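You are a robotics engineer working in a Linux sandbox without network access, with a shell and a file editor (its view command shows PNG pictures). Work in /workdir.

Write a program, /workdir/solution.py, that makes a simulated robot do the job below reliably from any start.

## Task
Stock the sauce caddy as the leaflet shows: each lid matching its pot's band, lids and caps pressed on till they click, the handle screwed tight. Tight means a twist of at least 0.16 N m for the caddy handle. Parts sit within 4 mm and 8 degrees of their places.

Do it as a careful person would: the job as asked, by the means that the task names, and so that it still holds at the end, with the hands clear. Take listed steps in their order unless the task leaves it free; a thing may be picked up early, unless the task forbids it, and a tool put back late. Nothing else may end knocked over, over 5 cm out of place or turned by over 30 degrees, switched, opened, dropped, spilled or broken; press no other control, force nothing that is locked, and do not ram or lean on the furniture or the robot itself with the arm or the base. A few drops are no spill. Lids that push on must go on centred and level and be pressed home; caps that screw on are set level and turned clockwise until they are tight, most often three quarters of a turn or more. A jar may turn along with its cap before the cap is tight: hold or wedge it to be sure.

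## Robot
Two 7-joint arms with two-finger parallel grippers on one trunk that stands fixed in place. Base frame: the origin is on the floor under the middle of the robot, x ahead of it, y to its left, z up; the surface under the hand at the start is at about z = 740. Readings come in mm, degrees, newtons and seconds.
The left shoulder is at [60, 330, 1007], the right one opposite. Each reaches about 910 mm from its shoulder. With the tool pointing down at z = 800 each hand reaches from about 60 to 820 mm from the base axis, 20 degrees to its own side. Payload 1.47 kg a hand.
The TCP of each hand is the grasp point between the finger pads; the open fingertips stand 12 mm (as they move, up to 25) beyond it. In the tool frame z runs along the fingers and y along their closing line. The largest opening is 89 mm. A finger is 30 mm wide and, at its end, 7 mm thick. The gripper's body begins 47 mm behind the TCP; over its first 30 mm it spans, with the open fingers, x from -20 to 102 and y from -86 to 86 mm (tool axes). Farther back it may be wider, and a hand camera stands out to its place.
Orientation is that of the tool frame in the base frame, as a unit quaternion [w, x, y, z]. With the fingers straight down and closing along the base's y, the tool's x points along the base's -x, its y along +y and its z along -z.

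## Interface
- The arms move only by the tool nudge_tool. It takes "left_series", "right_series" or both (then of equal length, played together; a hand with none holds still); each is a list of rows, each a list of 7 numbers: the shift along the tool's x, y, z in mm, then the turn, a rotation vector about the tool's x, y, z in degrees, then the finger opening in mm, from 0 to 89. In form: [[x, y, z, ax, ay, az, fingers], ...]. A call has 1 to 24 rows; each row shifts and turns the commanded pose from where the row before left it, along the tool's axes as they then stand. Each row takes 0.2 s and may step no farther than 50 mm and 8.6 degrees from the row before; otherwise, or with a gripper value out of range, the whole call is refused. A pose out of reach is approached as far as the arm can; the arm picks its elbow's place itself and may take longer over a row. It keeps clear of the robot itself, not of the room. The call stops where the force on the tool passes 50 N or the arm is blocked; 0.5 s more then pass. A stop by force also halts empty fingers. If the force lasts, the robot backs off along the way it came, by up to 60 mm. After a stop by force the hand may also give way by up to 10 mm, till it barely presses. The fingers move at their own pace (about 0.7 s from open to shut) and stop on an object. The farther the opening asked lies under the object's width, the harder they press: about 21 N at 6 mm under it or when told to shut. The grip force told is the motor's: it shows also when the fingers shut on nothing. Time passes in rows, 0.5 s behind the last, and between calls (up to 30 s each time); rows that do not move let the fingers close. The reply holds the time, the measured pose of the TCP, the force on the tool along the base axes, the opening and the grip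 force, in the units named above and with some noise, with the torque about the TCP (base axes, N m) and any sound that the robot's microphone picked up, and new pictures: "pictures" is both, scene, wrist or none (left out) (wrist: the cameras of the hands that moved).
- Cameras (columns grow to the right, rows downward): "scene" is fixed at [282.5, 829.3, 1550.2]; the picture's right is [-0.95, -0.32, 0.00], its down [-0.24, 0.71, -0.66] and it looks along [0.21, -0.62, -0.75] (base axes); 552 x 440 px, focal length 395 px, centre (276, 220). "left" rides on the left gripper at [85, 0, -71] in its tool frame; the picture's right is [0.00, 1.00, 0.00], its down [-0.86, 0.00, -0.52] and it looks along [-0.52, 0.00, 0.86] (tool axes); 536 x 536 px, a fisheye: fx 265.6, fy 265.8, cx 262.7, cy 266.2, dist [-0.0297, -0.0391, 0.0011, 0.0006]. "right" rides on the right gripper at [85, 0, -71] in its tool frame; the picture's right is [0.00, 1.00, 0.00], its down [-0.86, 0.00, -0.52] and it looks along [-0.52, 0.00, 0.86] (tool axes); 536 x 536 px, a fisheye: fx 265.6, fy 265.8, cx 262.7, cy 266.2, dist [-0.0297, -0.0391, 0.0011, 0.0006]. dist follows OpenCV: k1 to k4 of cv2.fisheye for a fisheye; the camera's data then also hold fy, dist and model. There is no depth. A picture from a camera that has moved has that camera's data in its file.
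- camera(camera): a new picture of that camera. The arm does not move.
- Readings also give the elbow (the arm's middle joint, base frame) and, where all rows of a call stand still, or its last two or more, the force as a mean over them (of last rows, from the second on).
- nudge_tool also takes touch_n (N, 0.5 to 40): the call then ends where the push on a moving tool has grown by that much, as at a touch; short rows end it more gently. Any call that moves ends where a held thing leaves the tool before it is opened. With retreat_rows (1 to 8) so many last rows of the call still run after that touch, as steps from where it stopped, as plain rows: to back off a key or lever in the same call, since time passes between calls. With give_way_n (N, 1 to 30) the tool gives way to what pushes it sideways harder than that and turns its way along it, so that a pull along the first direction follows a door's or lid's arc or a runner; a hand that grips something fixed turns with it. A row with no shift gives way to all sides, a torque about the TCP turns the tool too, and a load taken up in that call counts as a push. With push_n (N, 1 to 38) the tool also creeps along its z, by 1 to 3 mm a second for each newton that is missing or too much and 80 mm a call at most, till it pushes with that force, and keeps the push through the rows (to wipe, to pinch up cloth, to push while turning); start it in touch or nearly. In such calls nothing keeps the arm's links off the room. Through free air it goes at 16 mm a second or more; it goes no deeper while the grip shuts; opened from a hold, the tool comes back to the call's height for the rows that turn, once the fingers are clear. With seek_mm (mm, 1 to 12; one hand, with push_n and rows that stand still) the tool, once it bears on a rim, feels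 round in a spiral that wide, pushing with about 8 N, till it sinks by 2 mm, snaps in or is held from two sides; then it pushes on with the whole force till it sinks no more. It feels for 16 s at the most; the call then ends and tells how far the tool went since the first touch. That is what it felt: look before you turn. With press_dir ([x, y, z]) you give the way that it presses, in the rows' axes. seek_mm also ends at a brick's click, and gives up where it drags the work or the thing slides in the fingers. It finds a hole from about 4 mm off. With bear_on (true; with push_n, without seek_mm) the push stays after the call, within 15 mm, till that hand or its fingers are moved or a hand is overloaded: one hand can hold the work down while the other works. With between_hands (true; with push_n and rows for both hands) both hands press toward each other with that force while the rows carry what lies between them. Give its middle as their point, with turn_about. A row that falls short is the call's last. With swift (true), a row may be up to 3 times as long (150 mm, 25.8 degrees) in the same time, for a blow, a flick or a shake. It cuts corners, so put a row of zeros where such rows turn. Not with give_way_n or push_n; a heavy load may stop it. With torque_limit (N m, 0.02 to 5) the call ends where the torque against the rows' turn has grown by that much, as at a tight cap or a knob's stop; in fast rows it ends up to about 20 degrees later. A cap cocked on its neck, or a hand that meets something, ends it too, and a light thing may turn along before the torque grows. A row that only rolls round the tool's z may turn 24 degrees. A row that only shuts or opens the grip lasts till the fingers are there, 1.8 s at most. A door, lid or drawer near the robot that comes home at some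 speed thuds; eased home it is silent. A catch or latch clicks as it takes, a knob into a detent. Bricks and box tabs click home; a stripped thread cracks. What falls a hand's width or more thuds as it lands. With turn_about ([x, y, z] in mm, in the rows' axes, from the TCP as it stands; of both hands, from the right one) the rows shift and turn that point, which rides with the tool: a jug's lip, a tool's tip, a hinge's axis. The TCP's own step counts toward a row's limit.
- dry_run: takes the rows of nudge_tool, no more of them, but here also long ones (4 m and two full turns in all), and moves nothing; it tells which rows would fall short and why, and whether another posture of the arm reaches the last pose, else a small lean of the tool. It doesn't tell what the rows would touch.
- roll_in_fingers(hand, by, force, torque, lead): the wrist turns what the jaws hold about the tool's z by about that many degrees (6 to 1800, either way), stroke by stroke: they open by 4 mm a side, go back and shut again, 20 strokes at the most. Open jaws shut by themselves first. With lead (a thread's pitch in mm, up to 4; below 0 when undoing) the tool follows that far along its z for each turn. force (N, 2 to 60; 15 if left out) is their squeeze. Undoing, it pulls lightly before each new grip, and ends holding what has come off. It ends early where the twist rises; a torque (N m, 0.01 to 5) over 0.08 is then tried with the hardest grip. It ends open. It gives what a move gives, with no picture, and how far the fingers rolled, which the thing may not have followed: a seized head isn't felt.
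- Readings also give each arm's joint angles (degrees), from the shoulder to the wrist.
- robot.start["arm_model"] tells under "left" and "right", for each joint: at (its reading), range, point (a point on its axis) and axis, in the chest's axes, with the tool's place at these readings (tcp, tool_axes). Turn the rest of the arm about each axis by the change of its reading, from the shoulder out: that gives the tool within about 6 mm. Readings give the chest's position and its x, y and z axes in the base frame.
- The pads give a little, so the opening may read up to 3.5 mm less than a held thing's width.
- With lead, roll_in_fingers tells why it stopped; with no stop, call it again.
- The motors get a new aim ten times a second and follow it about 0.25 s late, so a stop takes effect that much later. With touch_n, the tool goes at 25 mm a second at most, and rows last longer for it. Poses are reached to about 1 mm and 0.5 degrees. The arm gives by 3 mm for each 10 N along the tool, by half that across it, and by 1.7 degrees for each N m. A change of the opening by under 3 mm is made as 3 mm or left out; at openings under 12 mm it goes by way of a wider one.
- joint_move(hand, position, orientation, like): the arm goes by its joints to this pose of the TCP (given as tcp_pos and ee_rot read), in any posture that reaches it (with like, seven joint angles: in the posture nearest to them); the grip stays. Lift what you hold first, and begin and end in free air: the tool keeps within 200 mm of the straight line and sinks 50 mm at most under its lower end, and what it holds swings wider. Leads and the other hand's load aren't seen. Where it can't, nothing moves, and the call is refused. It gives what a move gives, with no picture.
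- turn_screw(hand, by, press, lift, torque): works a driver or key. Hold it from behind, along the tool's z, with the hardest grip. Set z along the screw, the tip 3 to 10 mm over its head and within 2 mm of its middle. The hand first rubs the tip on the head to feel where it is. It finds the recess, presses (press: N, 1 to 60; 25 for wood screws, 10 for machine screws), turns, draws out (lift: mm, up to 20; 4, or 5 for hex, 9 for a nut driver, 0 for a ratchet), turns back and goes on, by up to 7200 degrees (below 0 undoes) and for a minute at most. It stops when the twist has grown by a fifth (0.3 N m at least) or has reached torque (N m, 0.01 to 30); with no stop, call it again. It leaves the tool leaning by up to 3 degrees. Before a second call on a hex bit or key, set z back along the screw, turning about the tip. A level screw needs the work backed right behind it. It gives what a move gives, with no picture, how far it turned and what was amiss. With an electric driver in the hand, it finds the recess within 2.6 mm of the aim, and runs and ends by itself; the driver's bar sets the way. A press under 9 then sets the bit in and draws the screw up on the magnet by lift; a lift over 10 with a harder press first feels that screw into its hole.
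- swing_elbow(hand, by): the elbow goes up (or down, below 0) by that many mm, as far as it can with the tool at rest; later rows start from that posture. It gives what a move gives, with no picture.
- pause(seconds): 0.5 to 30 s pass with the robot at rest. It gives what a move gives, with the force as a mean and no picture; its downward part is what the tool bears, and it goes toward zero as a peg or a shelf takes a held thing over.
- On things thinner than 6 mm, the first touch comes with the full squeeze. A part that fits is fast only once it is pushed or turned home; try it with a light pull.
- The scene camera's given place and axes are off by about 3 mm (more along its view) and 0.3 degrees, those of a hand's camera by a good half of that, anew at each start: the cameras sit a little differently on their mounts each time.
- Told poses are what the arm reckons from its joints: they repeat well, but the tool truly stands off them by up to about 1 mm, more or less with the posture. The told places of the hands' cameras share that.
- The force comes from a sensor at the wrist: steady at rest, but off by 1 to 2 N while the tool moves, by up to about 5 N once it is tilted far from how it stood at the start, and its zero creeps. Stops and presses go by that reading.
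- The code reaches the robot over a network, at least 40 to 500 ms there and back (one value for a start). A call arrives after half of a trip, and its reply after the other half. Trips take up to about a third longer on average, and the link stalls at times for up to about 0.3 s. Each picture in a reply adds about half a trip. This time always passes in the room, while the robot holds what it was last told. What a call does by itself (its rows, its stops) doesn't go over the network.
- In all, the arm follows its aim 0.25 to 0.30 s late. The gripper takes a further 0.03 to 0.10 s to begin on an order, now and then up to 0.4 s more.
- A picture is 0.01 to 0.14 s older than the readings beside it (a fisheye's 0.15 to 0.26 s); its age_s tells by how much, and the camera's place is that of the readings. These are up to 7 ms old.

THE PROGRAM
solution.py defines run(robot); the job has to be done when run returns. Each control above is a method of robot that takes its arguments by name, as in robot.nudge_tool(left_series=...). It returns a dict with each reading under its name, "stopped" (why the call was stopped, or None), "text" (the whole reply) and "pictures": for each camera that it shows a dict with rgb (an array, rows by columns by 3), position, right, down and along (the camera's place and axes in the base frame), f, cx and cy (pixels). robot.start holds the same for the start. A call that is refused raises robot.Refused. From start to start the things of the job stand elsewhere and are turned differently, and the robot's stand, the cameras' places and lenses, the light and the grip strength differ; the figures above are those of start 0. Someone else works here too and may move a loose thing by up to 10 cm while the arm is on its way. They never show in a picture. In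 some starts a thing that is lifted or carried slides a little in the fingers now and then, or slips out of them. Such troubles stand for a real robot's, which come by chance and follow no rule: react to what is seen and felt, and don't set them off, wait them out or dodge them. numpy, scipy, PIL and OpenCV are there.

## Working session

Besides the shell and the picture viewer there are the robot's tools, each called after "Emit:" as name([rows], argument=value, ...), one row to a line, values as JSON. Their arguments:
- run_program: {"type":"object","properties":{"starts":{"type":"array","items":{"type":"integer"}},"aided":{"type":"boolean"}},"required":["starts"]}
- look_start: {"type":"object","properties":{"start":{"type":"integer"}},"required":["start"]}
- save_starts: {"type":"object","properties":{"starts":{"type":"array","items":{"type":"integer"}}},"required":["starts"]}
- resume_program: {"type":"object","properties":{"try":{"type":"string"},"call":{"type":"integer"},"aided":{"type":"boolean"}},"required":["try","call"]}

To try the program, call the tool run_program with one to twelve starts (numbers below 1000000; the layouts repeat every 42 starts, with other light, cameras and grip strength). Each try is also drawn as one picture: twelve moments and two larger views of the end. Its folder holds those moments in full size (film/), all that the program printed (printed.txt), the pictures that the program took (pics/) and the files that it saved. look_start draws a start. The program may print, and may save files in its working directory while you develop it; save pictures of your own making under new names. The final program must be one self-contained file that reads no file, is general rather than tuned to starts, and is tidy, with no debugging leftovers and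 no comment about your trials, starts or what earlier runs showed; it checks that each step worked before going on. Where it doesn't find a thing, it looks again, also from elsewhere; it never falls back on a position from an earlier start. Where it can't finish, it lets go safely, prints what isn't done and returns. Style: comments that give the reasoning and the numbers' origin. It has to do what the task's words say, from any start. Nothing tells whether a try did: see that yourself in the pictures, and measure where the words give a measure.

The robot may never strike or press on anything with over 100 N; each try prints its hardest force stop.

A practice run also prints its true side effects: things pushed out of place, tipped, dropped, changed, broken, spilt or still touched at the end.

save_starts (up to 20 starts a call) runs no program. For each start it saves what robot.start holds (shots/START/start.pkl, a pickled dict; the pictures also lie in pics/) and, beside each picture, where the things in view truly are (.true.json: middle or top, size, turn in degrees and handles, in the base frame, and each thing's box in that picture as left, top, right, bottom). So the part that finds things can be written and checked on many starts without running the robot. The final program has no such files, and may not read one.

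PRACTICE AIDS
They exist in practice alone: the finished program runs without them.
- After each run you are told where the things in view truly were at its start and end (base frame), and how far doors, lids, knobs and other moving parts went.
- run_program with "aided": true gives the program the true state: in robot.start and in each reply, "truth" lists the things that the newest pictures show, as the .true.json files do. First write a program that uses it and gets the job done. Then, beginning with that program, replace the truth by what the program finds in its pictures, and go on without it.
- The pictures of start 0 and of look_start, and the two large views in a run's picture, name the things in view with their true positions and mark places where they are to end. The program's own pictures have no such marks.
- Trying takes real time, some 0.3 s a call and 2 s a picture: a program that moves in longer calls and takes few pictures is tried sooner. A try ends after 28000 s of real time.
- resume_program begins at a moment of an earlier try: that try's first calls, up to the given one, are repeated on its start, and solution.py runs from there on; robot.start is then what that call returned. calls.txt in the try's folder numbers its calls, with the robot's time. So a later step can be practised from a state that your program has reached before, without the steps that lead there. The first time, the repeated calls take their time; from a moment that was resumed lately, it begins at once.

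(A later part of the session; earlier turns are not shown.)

View /workdir/v/a.png

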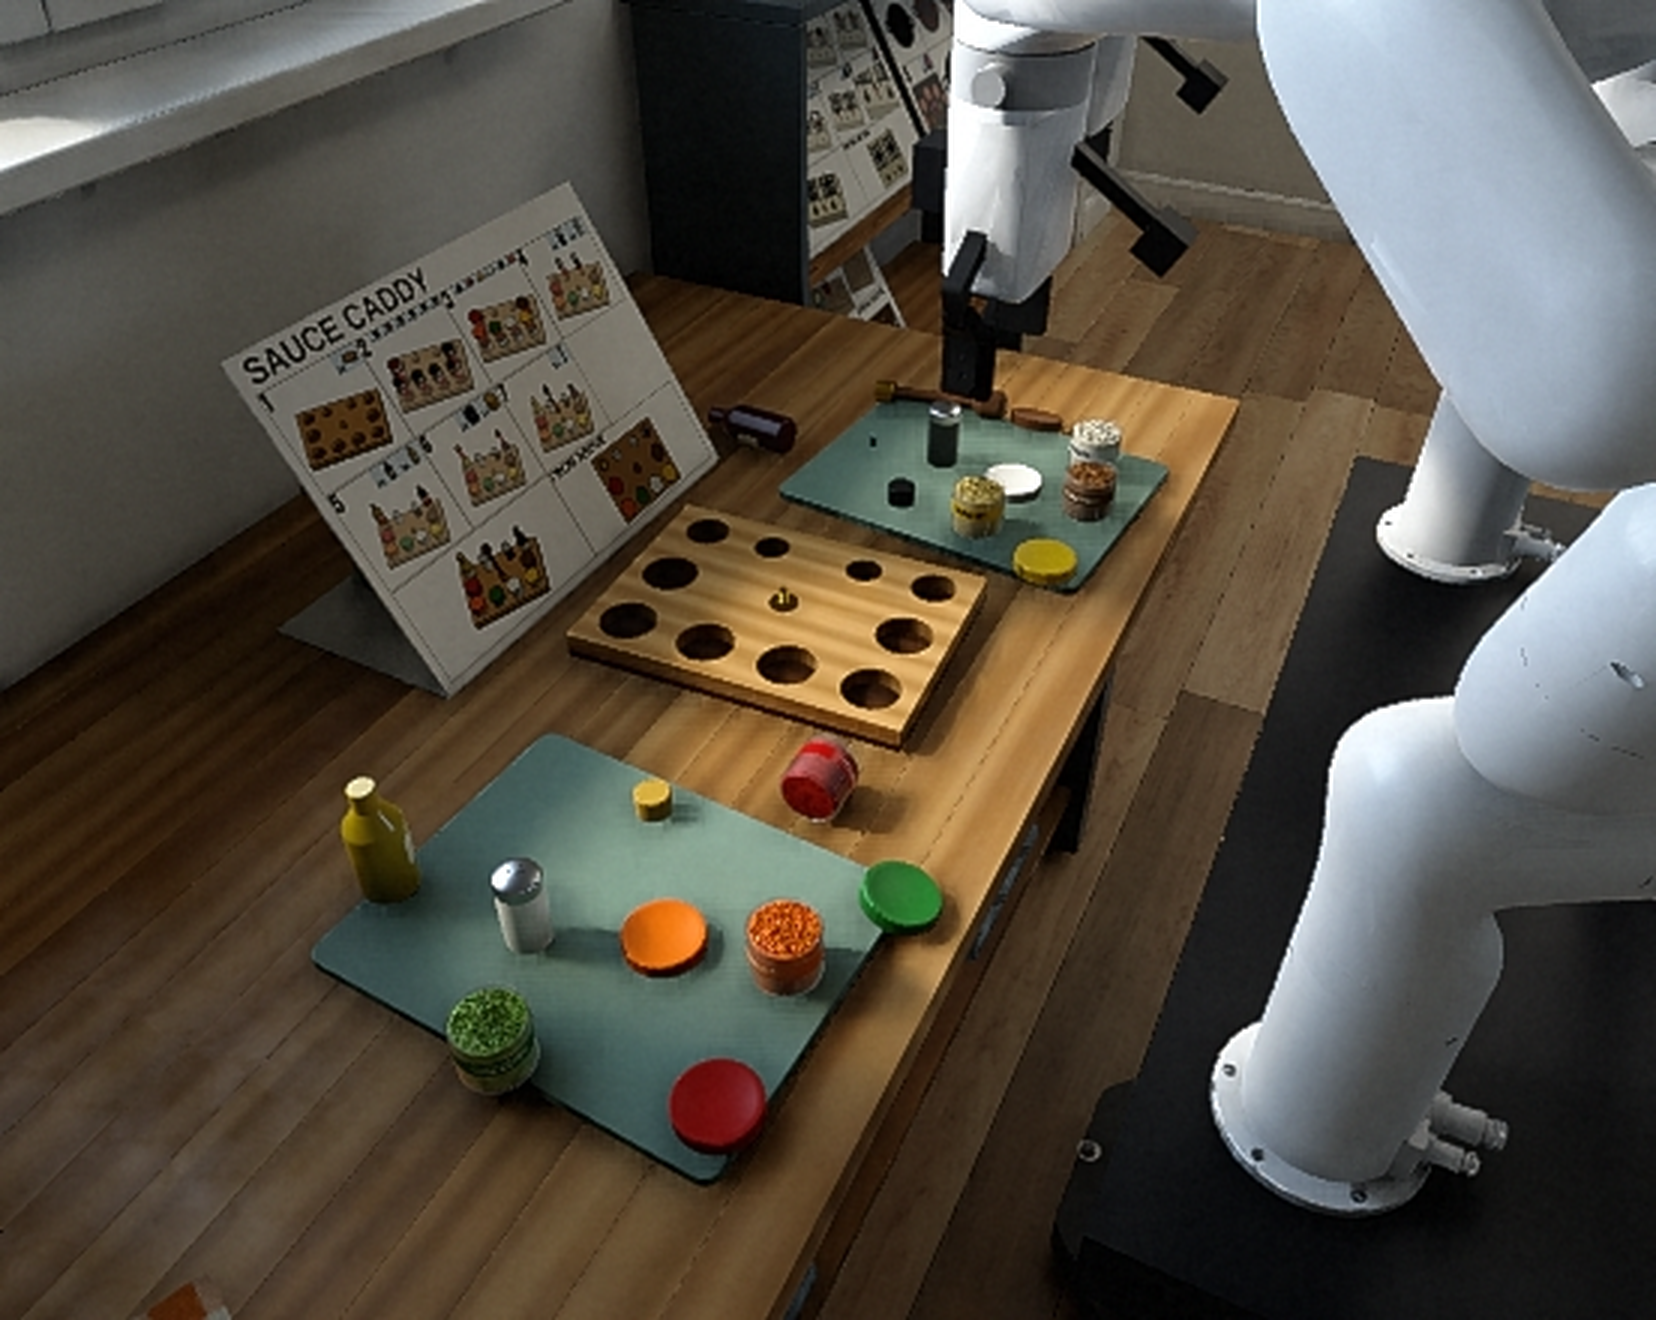

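View /workdir/v/b.png

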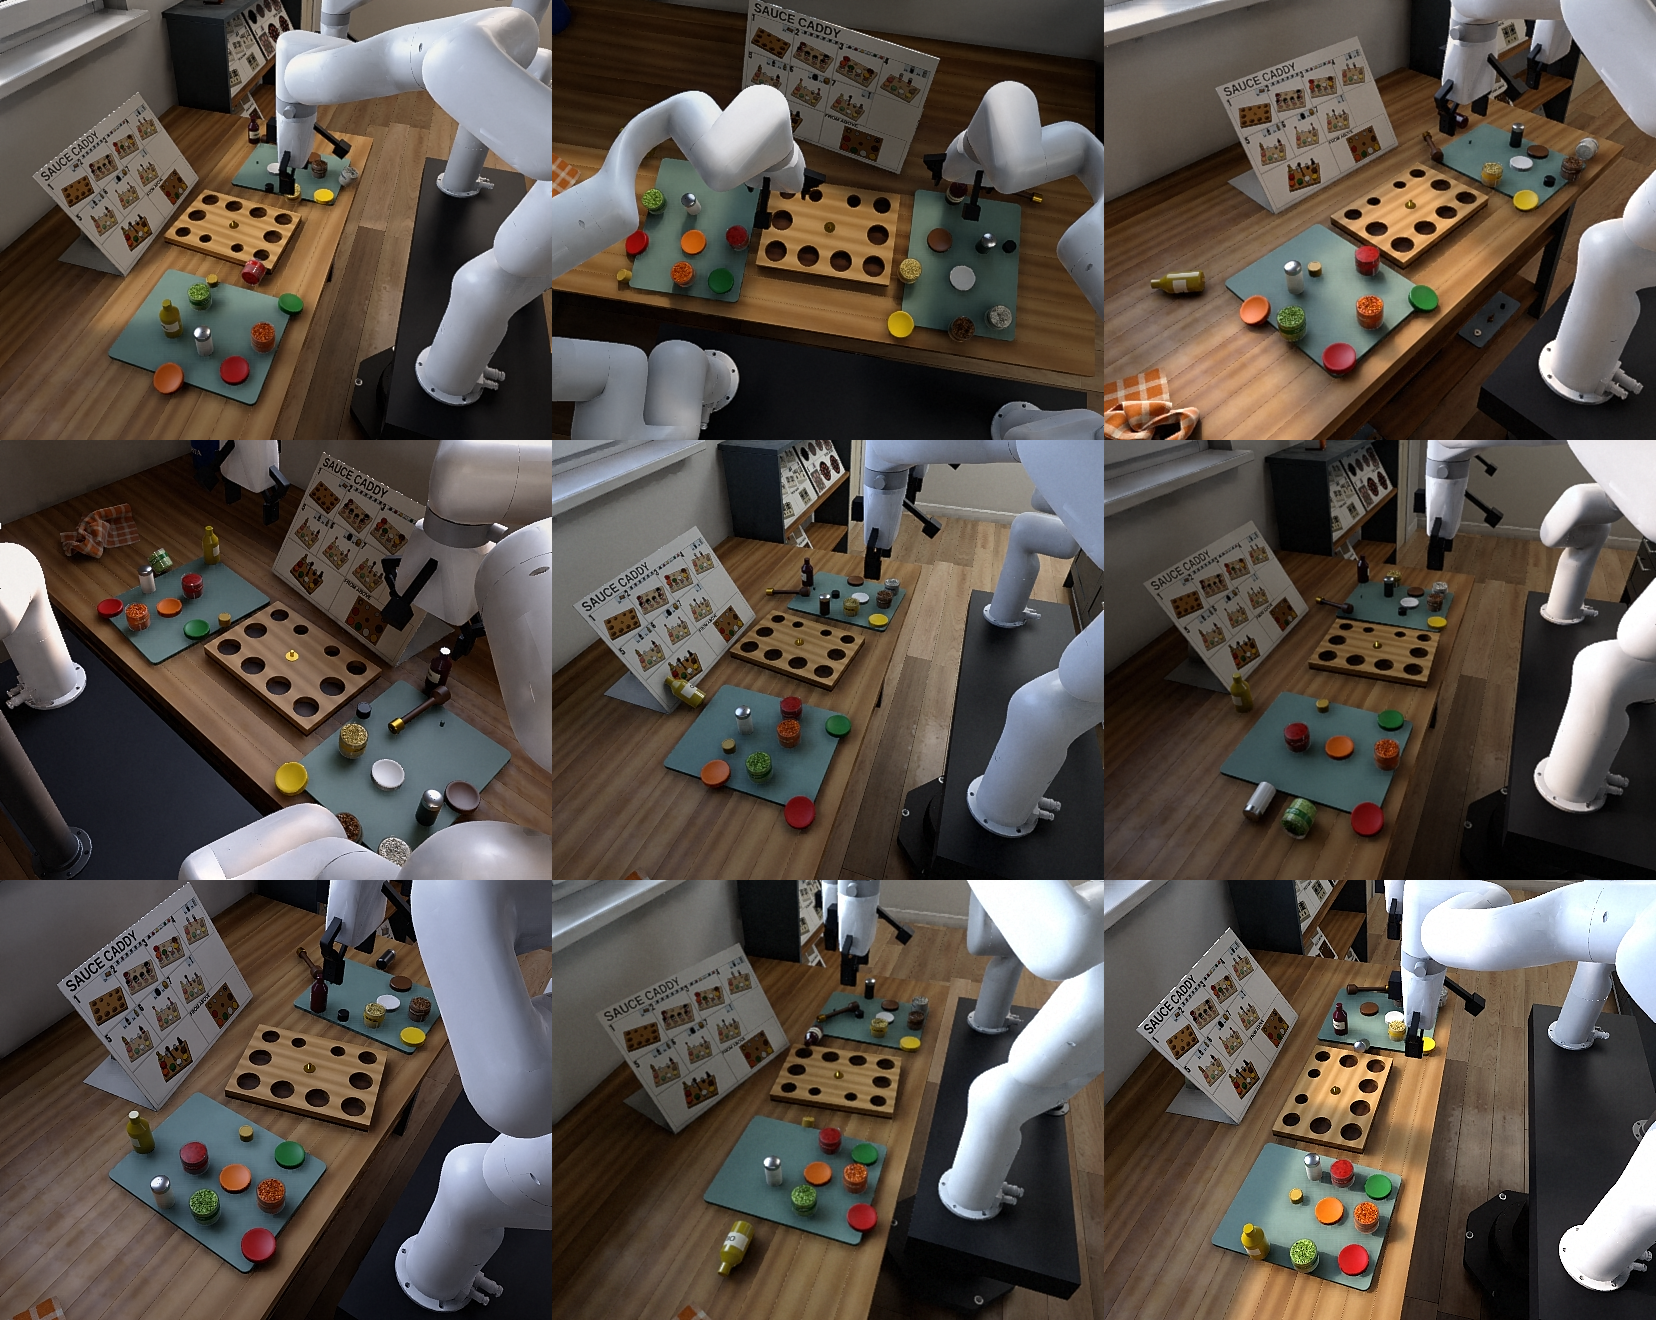

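```bash
cd /workdir; cat > lib0.py <<'E'
import numpy as np, pickle, cv2
from scipy.spatial.transform import Rotation as Rot
def quat2R(q): return Rot.from_quat([q[1],q[2],q[3],q[0]]).as_matrix()
def Rz(a): return Rot.from_euler('z',a,degrees=True).as_matrix()
def Ry(a): return Rot.from_euler('y',a,degrees=True).as_matrix()
def Rx(a): return Rot.from_euler('x',a,degrees=True).as_matrix()
DOWN=np.diag([-1.,1,-1])
class B:
    def __init__(s,robot): s.r=robot; s.st=robot.start; s.w={'left':89,'right':89}; s.n=0
    def pose(s,h): return np.array(s.st[h+'_tcp_pos']),quat2R(s.st[h+'_ee_rot'])
    def move(s,h,p,R,w=None,step=45,**k):
        if w is not None: s.w[h]=w
        p0,R0=s.pose(h); p=np.array(p,float)
        rv=Rot.from_matrix(R0.T@R).as_rotvec()
        n=int(max(1,np.ceil(np.linalg.norm(p-p0)/step),np.ceil(np.degrees(np.linalg.norm(rv))/8)))
        rows=[]
        for i in range(n):
            Ri=R0@Rot.from_rotvec(rv*i/n).as_matrix()
            rows.append([*map(float,Ri.T@(p-p0)/n),*map(float,np.degrees(rv)/n),s.w[h]])
        for i in range(0,n,24):
            s.st=s.r.nudge_tool(**{h+'_series':rows[i:i+24]},**k)
            if s.st['stopped']: print('STOP',s.st['stopped']); break
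        return s.st
    def pic(s,c,name):
        r=s.r.camera(camera=c)
        pickle.dump({'pic':r['pictures'][c],'truth':r.get('truth')},open(name+'.pkl','wb'))
        return r
E
cat lib0.py > solution.py; cat >> solution.py <<'E'
def run(robot):
    b=B(robot)
    print(dir(robot))
    print(robot.start.get('truth'))
    r=b.move('left',[620,130,960],Ry(-20)@DOWN); print(r['text']); print(r.keys())
    r=b.pic('left','l0'); print(r['text']); print(r.keys()); print(r.get('truth'))
    b.move('left',[680,200,950],Ry(-25)@DOWN); b.pic('left','l1')
    b.move('left',[680,60,950],Ry(-25)@DOWN); b.pic('left','l2')
    b.move('left',[660,60,850],Ry(-25)@DOWN); b.pic('left','l3')
    b.move('left',[660,200,850],Ry(-25)@DOWN); b.pic('left','l4')
    b.move('left',[560,200,960],DOWN)
    r=b.move('left',[480,450,930],Ry(31)@DOWN); print(r['text']); b.pic('left','l5')
    r=b.move('right',[480,-190,930],Ry(31)@DOWN); print(r['text']); r=b.pic('right','r0'); print(r.get('truth'))
    r=b.move('right',[650,-150,900],Ry(10)@DOWN); print(r['text']); r=b.pic('right','r1'); print(r.get('truth'))
    b.pic('scene','s0')
E
```

```text
(no output)
```

Emit:
run_program(starts=[0], aided=true)

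```text
start 0: the program ran to its end; ended at 27 s after 18 calls; force stops 0; side effects: none; picture: runs/005_start0/film.png
truly, at the start (base frame, mm): sauce caddy middle [578.0, 130.0, 760.0], turned -90.0 degrees; carrot pot middle [398.0, 483.0, 773.0], turned -90.0 degrees; celery pot middle [528.0, 515.0, 773.0], turned 147.0 degrees; onion pot middle [396.0, -287.0, 773.0], turned -140.0 degrees; garlic pot middle [513.0, -100.0, 773.0], turned -90.0 degrees; tomato pot middle [597.0, 371.0, 773.0], turned -110.0 degrees; walnut pot middle [435.0, -180.0, 773.0], turned -90.0 degrees; oil cruet middle [741.0, 317.0, 787.0], turned -90.0 degrees; vinegar cruet middle [782.0, -126.0, 760.0], turned 87.0 degrees; small salt shaker middle [593.0, 480.0, 783.0], turned -90.0 degrees; small pepper shaker middle [587.0, -190.0, 783.0], turned 134.0 degrees; orange pot lid middle [513.0, 440.0, 756.0], turned -90.0 degrees; green pot lid middle [435.0, 360.0, 756.0], turned -90.0 degrees; white pot lid middle [513.0, -180.0, 756.0], turned -90.0 degrees; yellow pot lid middle [401.0, -47.0, 752.0], turned 158.0 degrees; red pot lid middle [416.0, 564.0, 754.0], turned -43.0 degrees
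truly, at the end (base frame, mm): sauce caddy middle [578.0, 130.0, 760.0], turned -90.0 degrees; carrot pot middle [398.0, 483.0, 773.0], turned -90.0 degrees; celery pot middle [528.0, 515.0, 773.0], turned 147.0 degrees; onion pot middle [396.0, -287.0, 773.0], turned -140.0 degrees; garlic pot middle [513.0, -100.0, 773.0], turned -90.0 degrees; tomato pot middle [597.0, 371.0, 773.0], turned -110.0 degrees; walnut pot middle [435.0, -180.0, 773.0], turned -90.0 degrees; oil cruet middle [741.0, 317.0, 787.0], turned -90.0 degrees; vinegar cruet middle [782.0, -126.0, 760.0], turned 87.0 degrees; small salt shaker middle [593.0, 480.0, 783.0], turned -90.0 degrees; small pepper shaker middle [587.0, -190.0, 783.0], turned 134.0 degrees; orange pot lid middle [513.0, 440.0, 756.0], turned -90.0 degrees; green pot lid middle [435.0, 360.0, 756.0], turned -90.0 degrees; white pot lid middle [513.0, -180.0, 756.0], turned -90.0 degrees; yellow pot lid middle [401.0, -47.0, 752.0], turned 158.0 degrees; red pot lid middle [416.0, 564.0, 754.0], turned -43.0 degrees
2.8]
right_elbow: [275.0, -226.9, 1184.9]
right joints allow a turn about the tool's z of: [360.0, -10.0]
chest position: [-0.1, -0.1, 1006.9]
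chest axes: [[1.0, 0.0, 0.0001], [0.0, 1.0, 0.0], [-0.0001, 0.0, 1.0]]
[{'name': 'sauce caddy', 'centre': [578.0, 130.0, 760.0], 'size': [300.0, 216.0, 40.0], 'yaw': -90.0, 'tilt': 0, 'foot_top_z': [740.0, 780.0]}, {'name': 'carrot pot', 'centre': [398.0, 483.0, 773.0], 'size': [49.0, 49.0, 46.0], 'yaw': -90.0, 'tilt': 0, 'foot_top_z': [750.0, 796.0]}, {'name': 'celery pot', 'centre': [528.0, 515.0, 773.0], 'size': [49.0, 49.0, 46.0], 'yaw': 147.0, 'tilt': 0, 'foot_top_z': [750.0, 796.0]}, {'name': 'onion pot', 'centre': [396.0, -287.0, 773.0], 'size': [49.0, 49.0, 46.0], 'yaw': -140.0, 'tilt': 0, 'foot_top_z': [750.0, 796.0]}, {'name': 'garlic pot', 'centre': [513.0, -100.0, 773.0], 'size': [49.0, 49.0, 46.0], 'yaw': -90.0, 'tilt': 0, 'foot_top_z': [750.0, 796.0]}, {'name': 'tomato pot', 'centre': [597.0, 371.0, 773.0], 'size': [49.0, 49.0, 46.0], 'yaw': -110.0, 'tilt': 0, 'foot_top_z': [750.0, 796.0]}, {'name': 'walnut pot', 'centre': [435.0, -180.0, 773.0], 'size': [49.0, 49.0, 46.0], 'yaw': -90.0, 'tilt': 0, 'foot_top_z': [750.0, 796.0]}, {'name': 'oil cruet', 'centre': [741.0, 317.0, 787.0], 'size': [40.0, 40.0, 95.0], 'yaw': -90.0, 'tilt': 0, 'foot_top_z': [740.0, 835.0]}, {'name': 'vinegar cruet', 'centre': [782.0, -126.0, 760.0], 'size': [40.0, 40.0, 95.0], 'yaw': 87.0, 'tilt': 90, 'foot_top_z': [733.0, 787.0]}, {'name': 'small salt shaker', 'centre': [593.0, 480.0, 783.0], 'size': [32.0, 32.0, 66.0], 'yaw': -90.0, 'tilt': 0, 'foot_top_z': [750.0, 816.0]}, {'name': 'small pepper shaker', 'centre': [587.0, -190.0, 783.0], 'size': [32.0, 32.0, 66.0], 'yaw': 134.0, 'tilt': 0, 'foot_top_z': [750.0, 816.0]}, {'name': 'orange pot lid', 'centre': [513.0, 440.0, 756.0], 'size': [56.0, 56.0, 12.0], 'yaw': -90.0, 'tilt': 0, 'foot_top_z': [750.0, 762.0]}, {'name': 'green pot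 lid', 'centre': [435.0, 360.0, 756.0], 'size': [56.0, 56.0, 12.0], 'yaw': -90.0, 'tilt': 0, 'foot_top_z': [750.0, 762.0]}, {'name': 'white pot lid', 'centre': [513.0, -180.0, 756.0], 'size': [56.0, 56.0, 12.0], 'yaw': -90.0, 'tilt': 0, 'foot_top_z': [750.0, 762.0]}, {'name': 'yellow pot lid', 'centre': [401.0, -47.0, 752.0], 'size': [56.0, 56.0, 12.0], 'yaw': 158.0, 'tilt': 13, 'foot_top_z': [737.0, 766.0]}, {'name': 'red pot lid', 'centre': [416.0, 564.0, 754.0], 'size': [56.0, 56.0, 12.0], 'yaw': -43.0, 'tilt': 18, 'foot_top_z': [737.0, 771.0]}]
```

```bash
cd /workdir; ls -R runs/005_start0; cut -c1-400 runs/005_start0/printed.txt | head -60; grep -n "allow\|angles" runs/005_start0/printed.txt | cut -c1-200; cat runs/005_start0/calls.txt | cut -c1-200
```

```text
runs/005_start0:
calls.txt
film
film.png
l0.pkl
l1.pkl
l2.pkl
l3.pkl
l4.pkl
l5.pkl
pics
printed.txt
r0.pkl
r1.pkl
s0.pkl
solution.py

runs/005_start0/film:
00_0s.png
01_5s.png
02_5s.png
03_11s.png
04_11s.png
05_18s.png
06_18s.png
07_23s.png
08_23s.png
09_26s.png
10_26s.png
11_27s.png

runs/005_start0/pics:
000_left.json
000_left.png
000_right.json
000_right.png
000_scene.json
000_scene.png
002_left.json
002_left.png
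004_left.json
004_left.png
007_left.json
007_left.png
010_left.json
010_left.png
012_left.json
012_left.png
016_left.json
016_left.png
019_right.json
019_right.png
021_right.json
021_right.png
022_scene.json
022_scene.png
['Refused', '__class__', '__copy__', '__deepcopy__', '__delattr__', '__dict__', '__dir__', '__doc__', '__eq__', '__firstlineno__', '__format__', '__ge__', '__getattr__', '__getattribute__', '__getstate__', '__gt__', '__hash__', '__init__', '__init_subclass__', '__le__', '__lt__', '__module__', '__ne__', '__new__', '__reduce__', '__reduce_ex__', '__repr__', '__setattr__', '__sizeof__', '__static_at
[{'name': 'sauce caddy', 'centre': [578.0, 130.0, 760.0], 'size': [300.0, 216.0, 40.0], 'yaw': -90.0, 'tilt': 0, 'foot_top_z': [740.0, 780.0]}, {'name': 'carrot pot', 'centre': [398.0, 483.0, 773.0], 'size': [49.0, 49.0, 46.0], 'yaw': -90.0, 'tilt': 0, 'foot_top_z': [750.0, 796.0]}, {'name': 'celery pot', 'centre': [528.0, 515.0, 773.0], 'size': [49.0, 49.0, 46.0], 'yaw': 147.0, 'tilt': 0, 'foot_t
time_s: 2.6
left_tcp_pos: [619.6, 131.1, 960.4]
left_ee_rot: [0.174, 0.0, 0.985, 0.0]
left_contact_force: [0.6, 0.5, -0.6]
left_ft_torque: [-0.07, 0.04, -0.04]
left_width: 88.7
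left_gripper_force: 0.2
left_joint angles: [74.3, 20.7, -58.0, 109.6, 16.0, 40.9, -169.5]
left_elbow: [138.0, 217.1, 1271.0]
right_tcp_pos: [377.7, -104.2, 1088.4]
right_ee_rot: [0.0, 0.0, 1.0, -0.002]
right_contact_force: [0.0, 0.0, 0.1]
right_ft_torque: [0.01, 0.0, 0.0]
right_width: 88.7
right_gripper_force: 0.1
right_joint angles: [50.5, -17.5, -12.5, 114.4, -4.0, 82.8, -140.9]
right_elbow: [43.9, -367.0, 1302.0]
left joints allow a turn about the tool's z of: [10.0, -360.0]
chest position: [-0.0, -0.1, 1006.9]
chest axes: [[1.0, 0.0, 0.0], [0.0, 1.0, 0.0], [0.0, 0.0, 1.0]]
dict_keys(['stopped', 'text', 'time_s', 'left_tcp_pos', 'left_ee_rot', 'left_contact_force', 'left_ft_torque', 'left_width', 'left_gripper_force', 'left_joint angles', 'left_elbow', 'right_tcp_pos', 'right_ee_rot', 'right_contact_force', 'right_ft_torque', 'right_width', 'right_gripper_force', 'right_joint angles', 'right_elbow', "left joints allow a turn about the tool's z of", 'chest position', 
taken
dict_keys(['stopped', 'text', 'taken', 'truth', 'pictures'])
[{'name': 'sauce caddy', 'centre': [578.0, 130.0, 760.0], 'size': [300.0, 216.0, 40.0], 'yaw': -90.0, 'tilt': 0, 'foot_top_z': [740.0, 780.0]}, {'name': 'carrot pot', 'centre': [398.0, 483.0, 773.0], 'size': [49.0, 49.0, 46.0], 'yaw': -90.0, 'tilt': 0, 'foot_top_z': [750.0, 796.0]}, {'name': 'celery pot', 'centre': [528.0, 515.0, 773.0], 'size': [49.0, 49.0, 46.0], 'yaw': 147.0, 'tilt': 0, 'foot_t
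time_s: 19.9
left_tcp_pos: [479.8, 450.4, 929.4]
left_ee_rot: [-0.267, 0.0, 0.964, -0.001]
left_contact_force: [-0.8, 0.0, 0.6]
left_ft_torque: [0.0, -0.14, 0.0]
left_width: 88.7
left_gripper_force: 0.0
left_joint angles: [-55.4, 31.2, 54.3, 94.4, -24.2, 99.3, -175.2]
left_elbow: [196.0, 452.9, 1242.0]
right_tcp_pos: [377.8, -104.0, 1088.4]
right_ee_rot: [0.0, 0.0, 1.0, -0.002]
right_contact_force: [-0.1, 0.0, 0.2]
right_ft_torque: [0.0, -0.01, 0.0]
right_width: 88.7
right_gripper_force: 0.1
right_joint angles: [50.5, -17.5, -12.5, 114.4, -4.0, 82.8, -140.9]
right_elbow: [43.9, -366.8, 1301.9]
left joints allow a turn about the tool's z of: [30.0, -360.0]
chest position: [-0.0, 0.1, 1006.9]
chest axes: [[1.0, 0.0002, 0.0], [-0.0002, 1.0, -0.0001], [0.0, 0.0001, 1.0]]
time_s: 22.6
left_tcp_pos: [479.8, 450.5, 929.5]
left_ee_rot: [-0.267, 0.001, 0.964, 0.0]
left_contact_force: [-1.1, -0.5, 0.7]
left_ft_torque: [0.07, -0.17, -0.04]
left_width: 88.7
left_gripper_force: 0.0
left_joint angles: [-55.4, 31.1, 54.2, 94.5, -24.2, 99.2, -175.3]
left_elbow: [196.0, 452.0, 1242.0]
right_tcp_pos: [480.1, -190.6, 930.7]
right_ee_rot: [-0.269, -0.001, 0.963, 0.002]
right_contact_force: [-0.5, -0.5, 0.7]
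right_ft_torque: [0.05, -0.12, -0.05]
right_width: 88.7
10:left_joint angles: [74.3, 20.7, -58.0, 109.6, 16.0, 40.9, -169.5]
18:right_joint angles: [50.5, -17.5, -12.5, 114.4, -4.0, 82.8, -140.9]
20:left joints allow a turn about the tool's z of: [10.0, -360.0]
23:dict_keys(['stopped', 'text', 'time_s', 'left_tcp_pos', 'left_ee_rot', 'left_contact_force', 'left_ft_torque', 'left_width', 'left_gripper_force', 'left_joint angles', 'left_elbow', 'right_tcp_pos'
34:left_joint angles: [-55.4, 31.2, 54.3, 94.4, -24.2, 99.3, -175.2]
42:right_joint angles: [50.5, -17.5, -12.5, 114.4, -4.0, 82.8, -140.9]
44:left joints allow a turn about the tool's z of: [30.0, -360.0]
54:left_joint angles: [-55.4, 31.1, 54.2, 94.5, -24.2, 99.2, -175.3]
62:right_joint angles: [35.2, 23.8, -25.5, 93.7, 14.8, 96.0, -173.9]
64:right joints allow a turn about the tool's z of: [360.0, 0.0]
75:left_joint angles: [-55.3, 31.1, 54.2, 94.5, -24.2, 99.2, -175.3]
83:right_joint angles: [30.8, 43.9, -24.5, 66.5, 18.6, 83.0, -172.8]
85:right joints allow a turn about the tool's z of: [360.0, -10.0]
1 2.6 s nudge_tool
2 3.0 s camera
3 4.8 s nudge_tool
4 5.2 s camera
5 8.0 s nudge_tool
6 8.5 s camera
7 11.1 s nudge_tool
8 11.5 s camera
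9 14.3 s nudge_tool
10 14.7 s camera
11 17.5 s nudge_tool
12 19.9 s nudge_tool
13 20.4 s camera
14 22.6 s nudge_tool
15 23.0 s camera
16 25.0 s nudge_tool
17 25.4 s camera
18 26.1 s camera
```

```bash
cd /workdir; cat > mont.py <<'E'
import sys,pickle
from PIL import Image
def load(f):
    if f.endswith('.pkl'): return Image.fromarray(pickle.load(open(f,'rb'))['pic']['rgb'])
    return Image.open(f).convert('RGB')
def mont(fs,out,cols=3,scale=1):
    ims=[load(f) if isinstance(f,str) else Image.fromarray(f) for f in fs]
    ims=[i.resize((int(i.width*scale),int(i.height*scale)),Image.LANCZOS) for i in ims]
    w=max(i.width for i in ims);h=max(i.height for i in ims)
    W=Image.new('RGB',(w*min(cols,len(ims)),h*((len(ims)+cols-1)//cols)))
    for k,i in enumerate(ims): W.paste(i,(w*(k%cols),h*(k//cols)))
    W.save(out)
if __name__=='__main__':
    mont(sys.argv[4:],sys.argv[1],int(sys.argv[2]),float(sys.argv[3]))
E
R=runs/005_start0; python3 mont.py v/a.png 2 1.6 $R/l1.pkl $R/l2.pkl $R/l3.pkl $R/l4.pkl;  python3 mont.py v/b.png 2 1.6 $R/l0.pkl $R/l5.pkl $R/r0.pkl $R/r1.pkl
```

```text
(no output)
```

View /workdir/v/a.png

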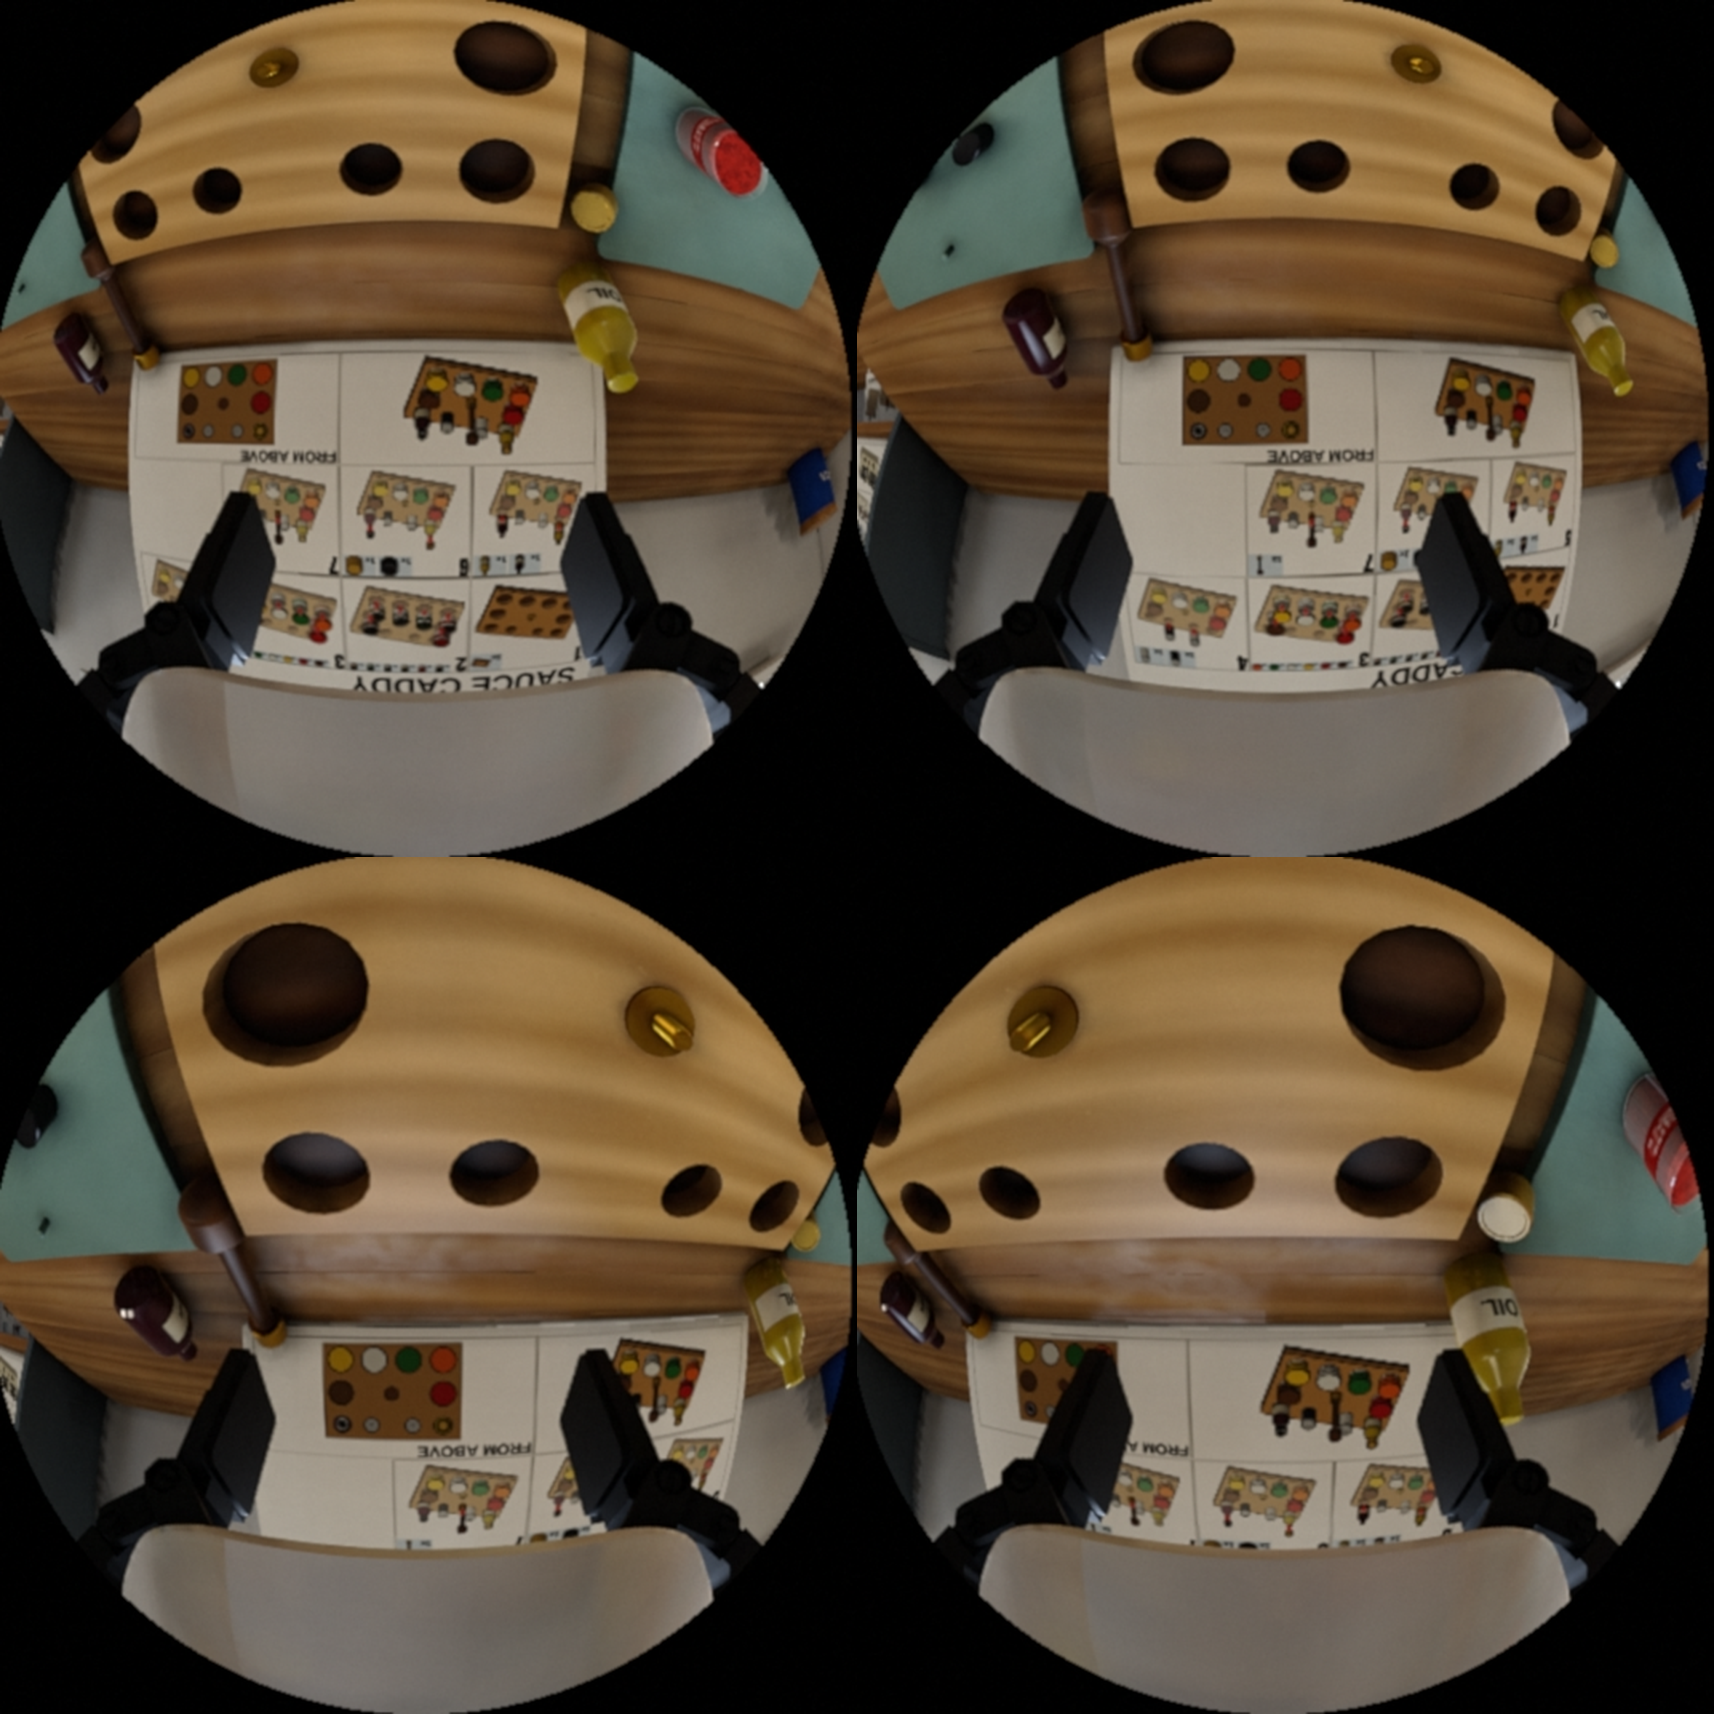

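View /workdir/v/b.png

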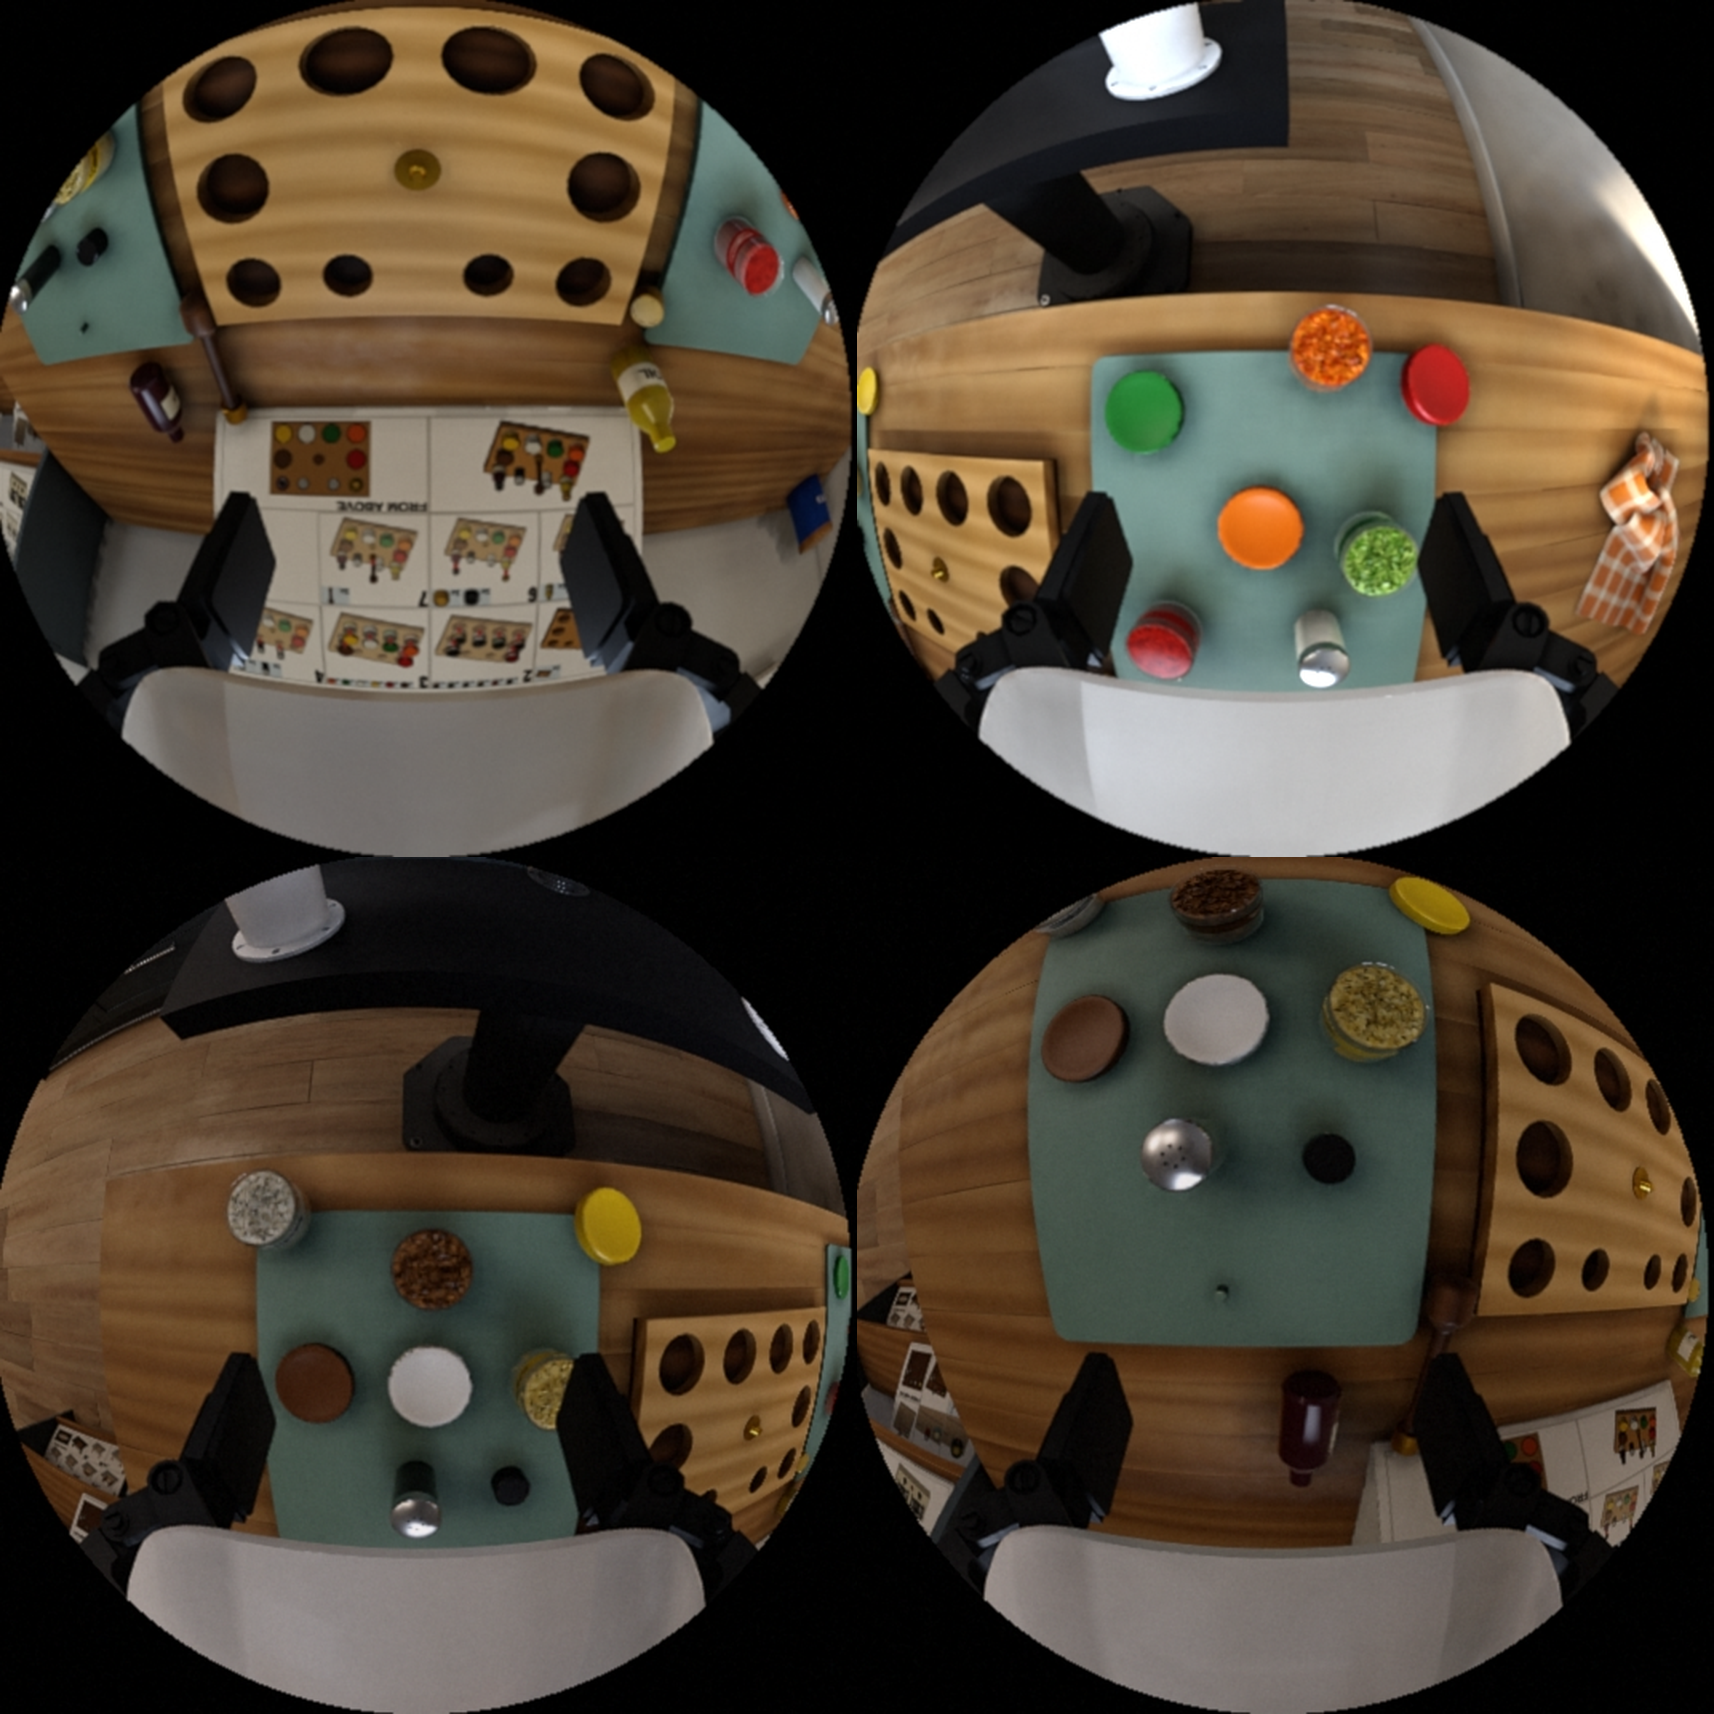

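```bash
cd /workdir; cat > geo.py <<'E'
import numpy as np, cv2, pickle
def project(c,P):
    P=np.asarray(P,float); d=(P-c['position'])@np.array([c['right'],c['down'],c['along']]).T
    if c.get('model')=='fisheye':
        r=np.hypot(d[...,0],d[...,1])+1e-9; t=np.arctan2(r,d[...,2]); k=c['dist']; t=np.minimum(t,1.25); t2=t*t
        s=t*(1+t2*(k[0]+t2*(k[1]+t2*(k[2]+t2*k[3]))))/r
        return np.stack([c['cx']+c['f']*s*d[...,0],c['cy']+c['fy']*s*d[...,1]],-1)
    return np.stack([c['cx']+c['f']*d[...,0]/d[...,2],c['cy']+c['f']*d[...,1]/d[...,2]],-1)
def ray(c,uv):
    uv=np.asarray(uv,float)
    x=(uv[...,0]-c['cx'])/c['f']; y=(uv[...,1]-c['cy'])/c.get('fy',c['f'])
    if c.get('model')=='fisheye':
        rd=np.hypot(x,y)+1e-9; t=rd.copy(); k=c['dist']
        for _ in range(20):
            t2=t*t; t=rd/(1+t2*(k[0]+t2*(k[1]+t2*(k[2]+t2*k[3]))))
        d=np.stack([np.sin(t)*x/rd,np.sin(t)*y/rd,np.cos(t)],-1)
    else:
        d=np.stack([x,y,np.ones_like(x)],-1); d/=np.linalg.norm(d,axis=-1,keepdims=True)
    return d@np.array([c['right'],c['down'],c['along']])
def onplane(c,uv,z):
    d=ray(c,uv); return c['position']+d*((z-c['position'][2])/d[...,2])[...,None]
def tri(obs):
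    A=np.zeros((3,3));b=np.zeros(3)
    for c,uv in obs:
        d=ray(c,uv); M=np.eye(3)-np.outer(d,d); A+=M; b+=M@c['position']
    return np.linalg.solve(A,b)
def warp(c,P):
    uv=project(c,P).astype(np.float32); return cv2.remap(c['rgb'],uv[...,0],uv[...,1],cv2.INTER_CUBIC)
def ortho(c,z,x0,x1,y0,y1,s):
    X,Y=np.meshgrid(np.arange(x1,x0,-s),np.arange(y1,y0,-s),indexing='ij')
    return warp(c,np.stack([X,Y,np.full(X.shape,z)],-1))
def L(f): return pickle.load(open(f,'rb'))['pic']
E
python3 -c "
from geo import *
from mont import mont
R='runs/005_start0/'
l1,l2,l3,l4,l0,s0=[L(R+n+'.pkl') for n in 'l1 l2 l3 l4 l0 s0'.split()]
a=tri([(l2,np.array([1113-857,341])/1.6),(l0,np.array([217,408])/1.6),(l3,np.array([243,1323-857])/1.6)])
b=tri([(l2,np.array([1572-857,350])/1.6),(l3,np.array([745,1314-857])/1.6)])
print(a,b)
sc=pickle.load(open('shots/0/start.pkl','rb'))['pictures']['scene']
print(onplane(sc,[143,243],742))
for uv,y in (([51,144],b[1]),([153,62],a[1])):
    d=ray(sc,uv); print(sc['position']+d*(y-sc['position'][1])/d[1])
print('caddy corner',tri([(l1,np.array([559,228])/1.6),(l4,np.array([1458-857,1240-857])/1.6),(l0,np.array([619,324])/1.6)]))
"

```

```text
[797.38281522 -67.7334115  748.17107725] [796.43196016 337.03088657 746.40882152]
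[811.21672292 343.77473224 742.        ]
[ 962.13858521  337.03088657 1017.79983686]
[ 952.37575671  -67.7334115  1008.59260142]
caddy corner [689.47651449 279.34138958 760.24606052]
```

```bash
cd /workdir; cat lib0.py > solution.py; cat >> solution.py <<'E'
def run(robot):
    b=B(robot)
    n=np.array([-np.cos(np.radians(31)),0,np.sin(np.radians(31))]); up=np.array([np.sin(np.radians(31)),0,np.cos(np.radians(31))])
    R=Ry(-59)@DOWN
    k=0
    for v,ys in ((290,(270,180,90,0)),(200,(60,160,260)),(110,(230,60))):
        for y in ys:
            b.move('left',np.array([797,y,745])+up*v+n*45,R); b.pic('left',f'l{k}'); k+=1
    b.move('left',[560,200,960],DOWN)
E
```

```text
(no output)
```

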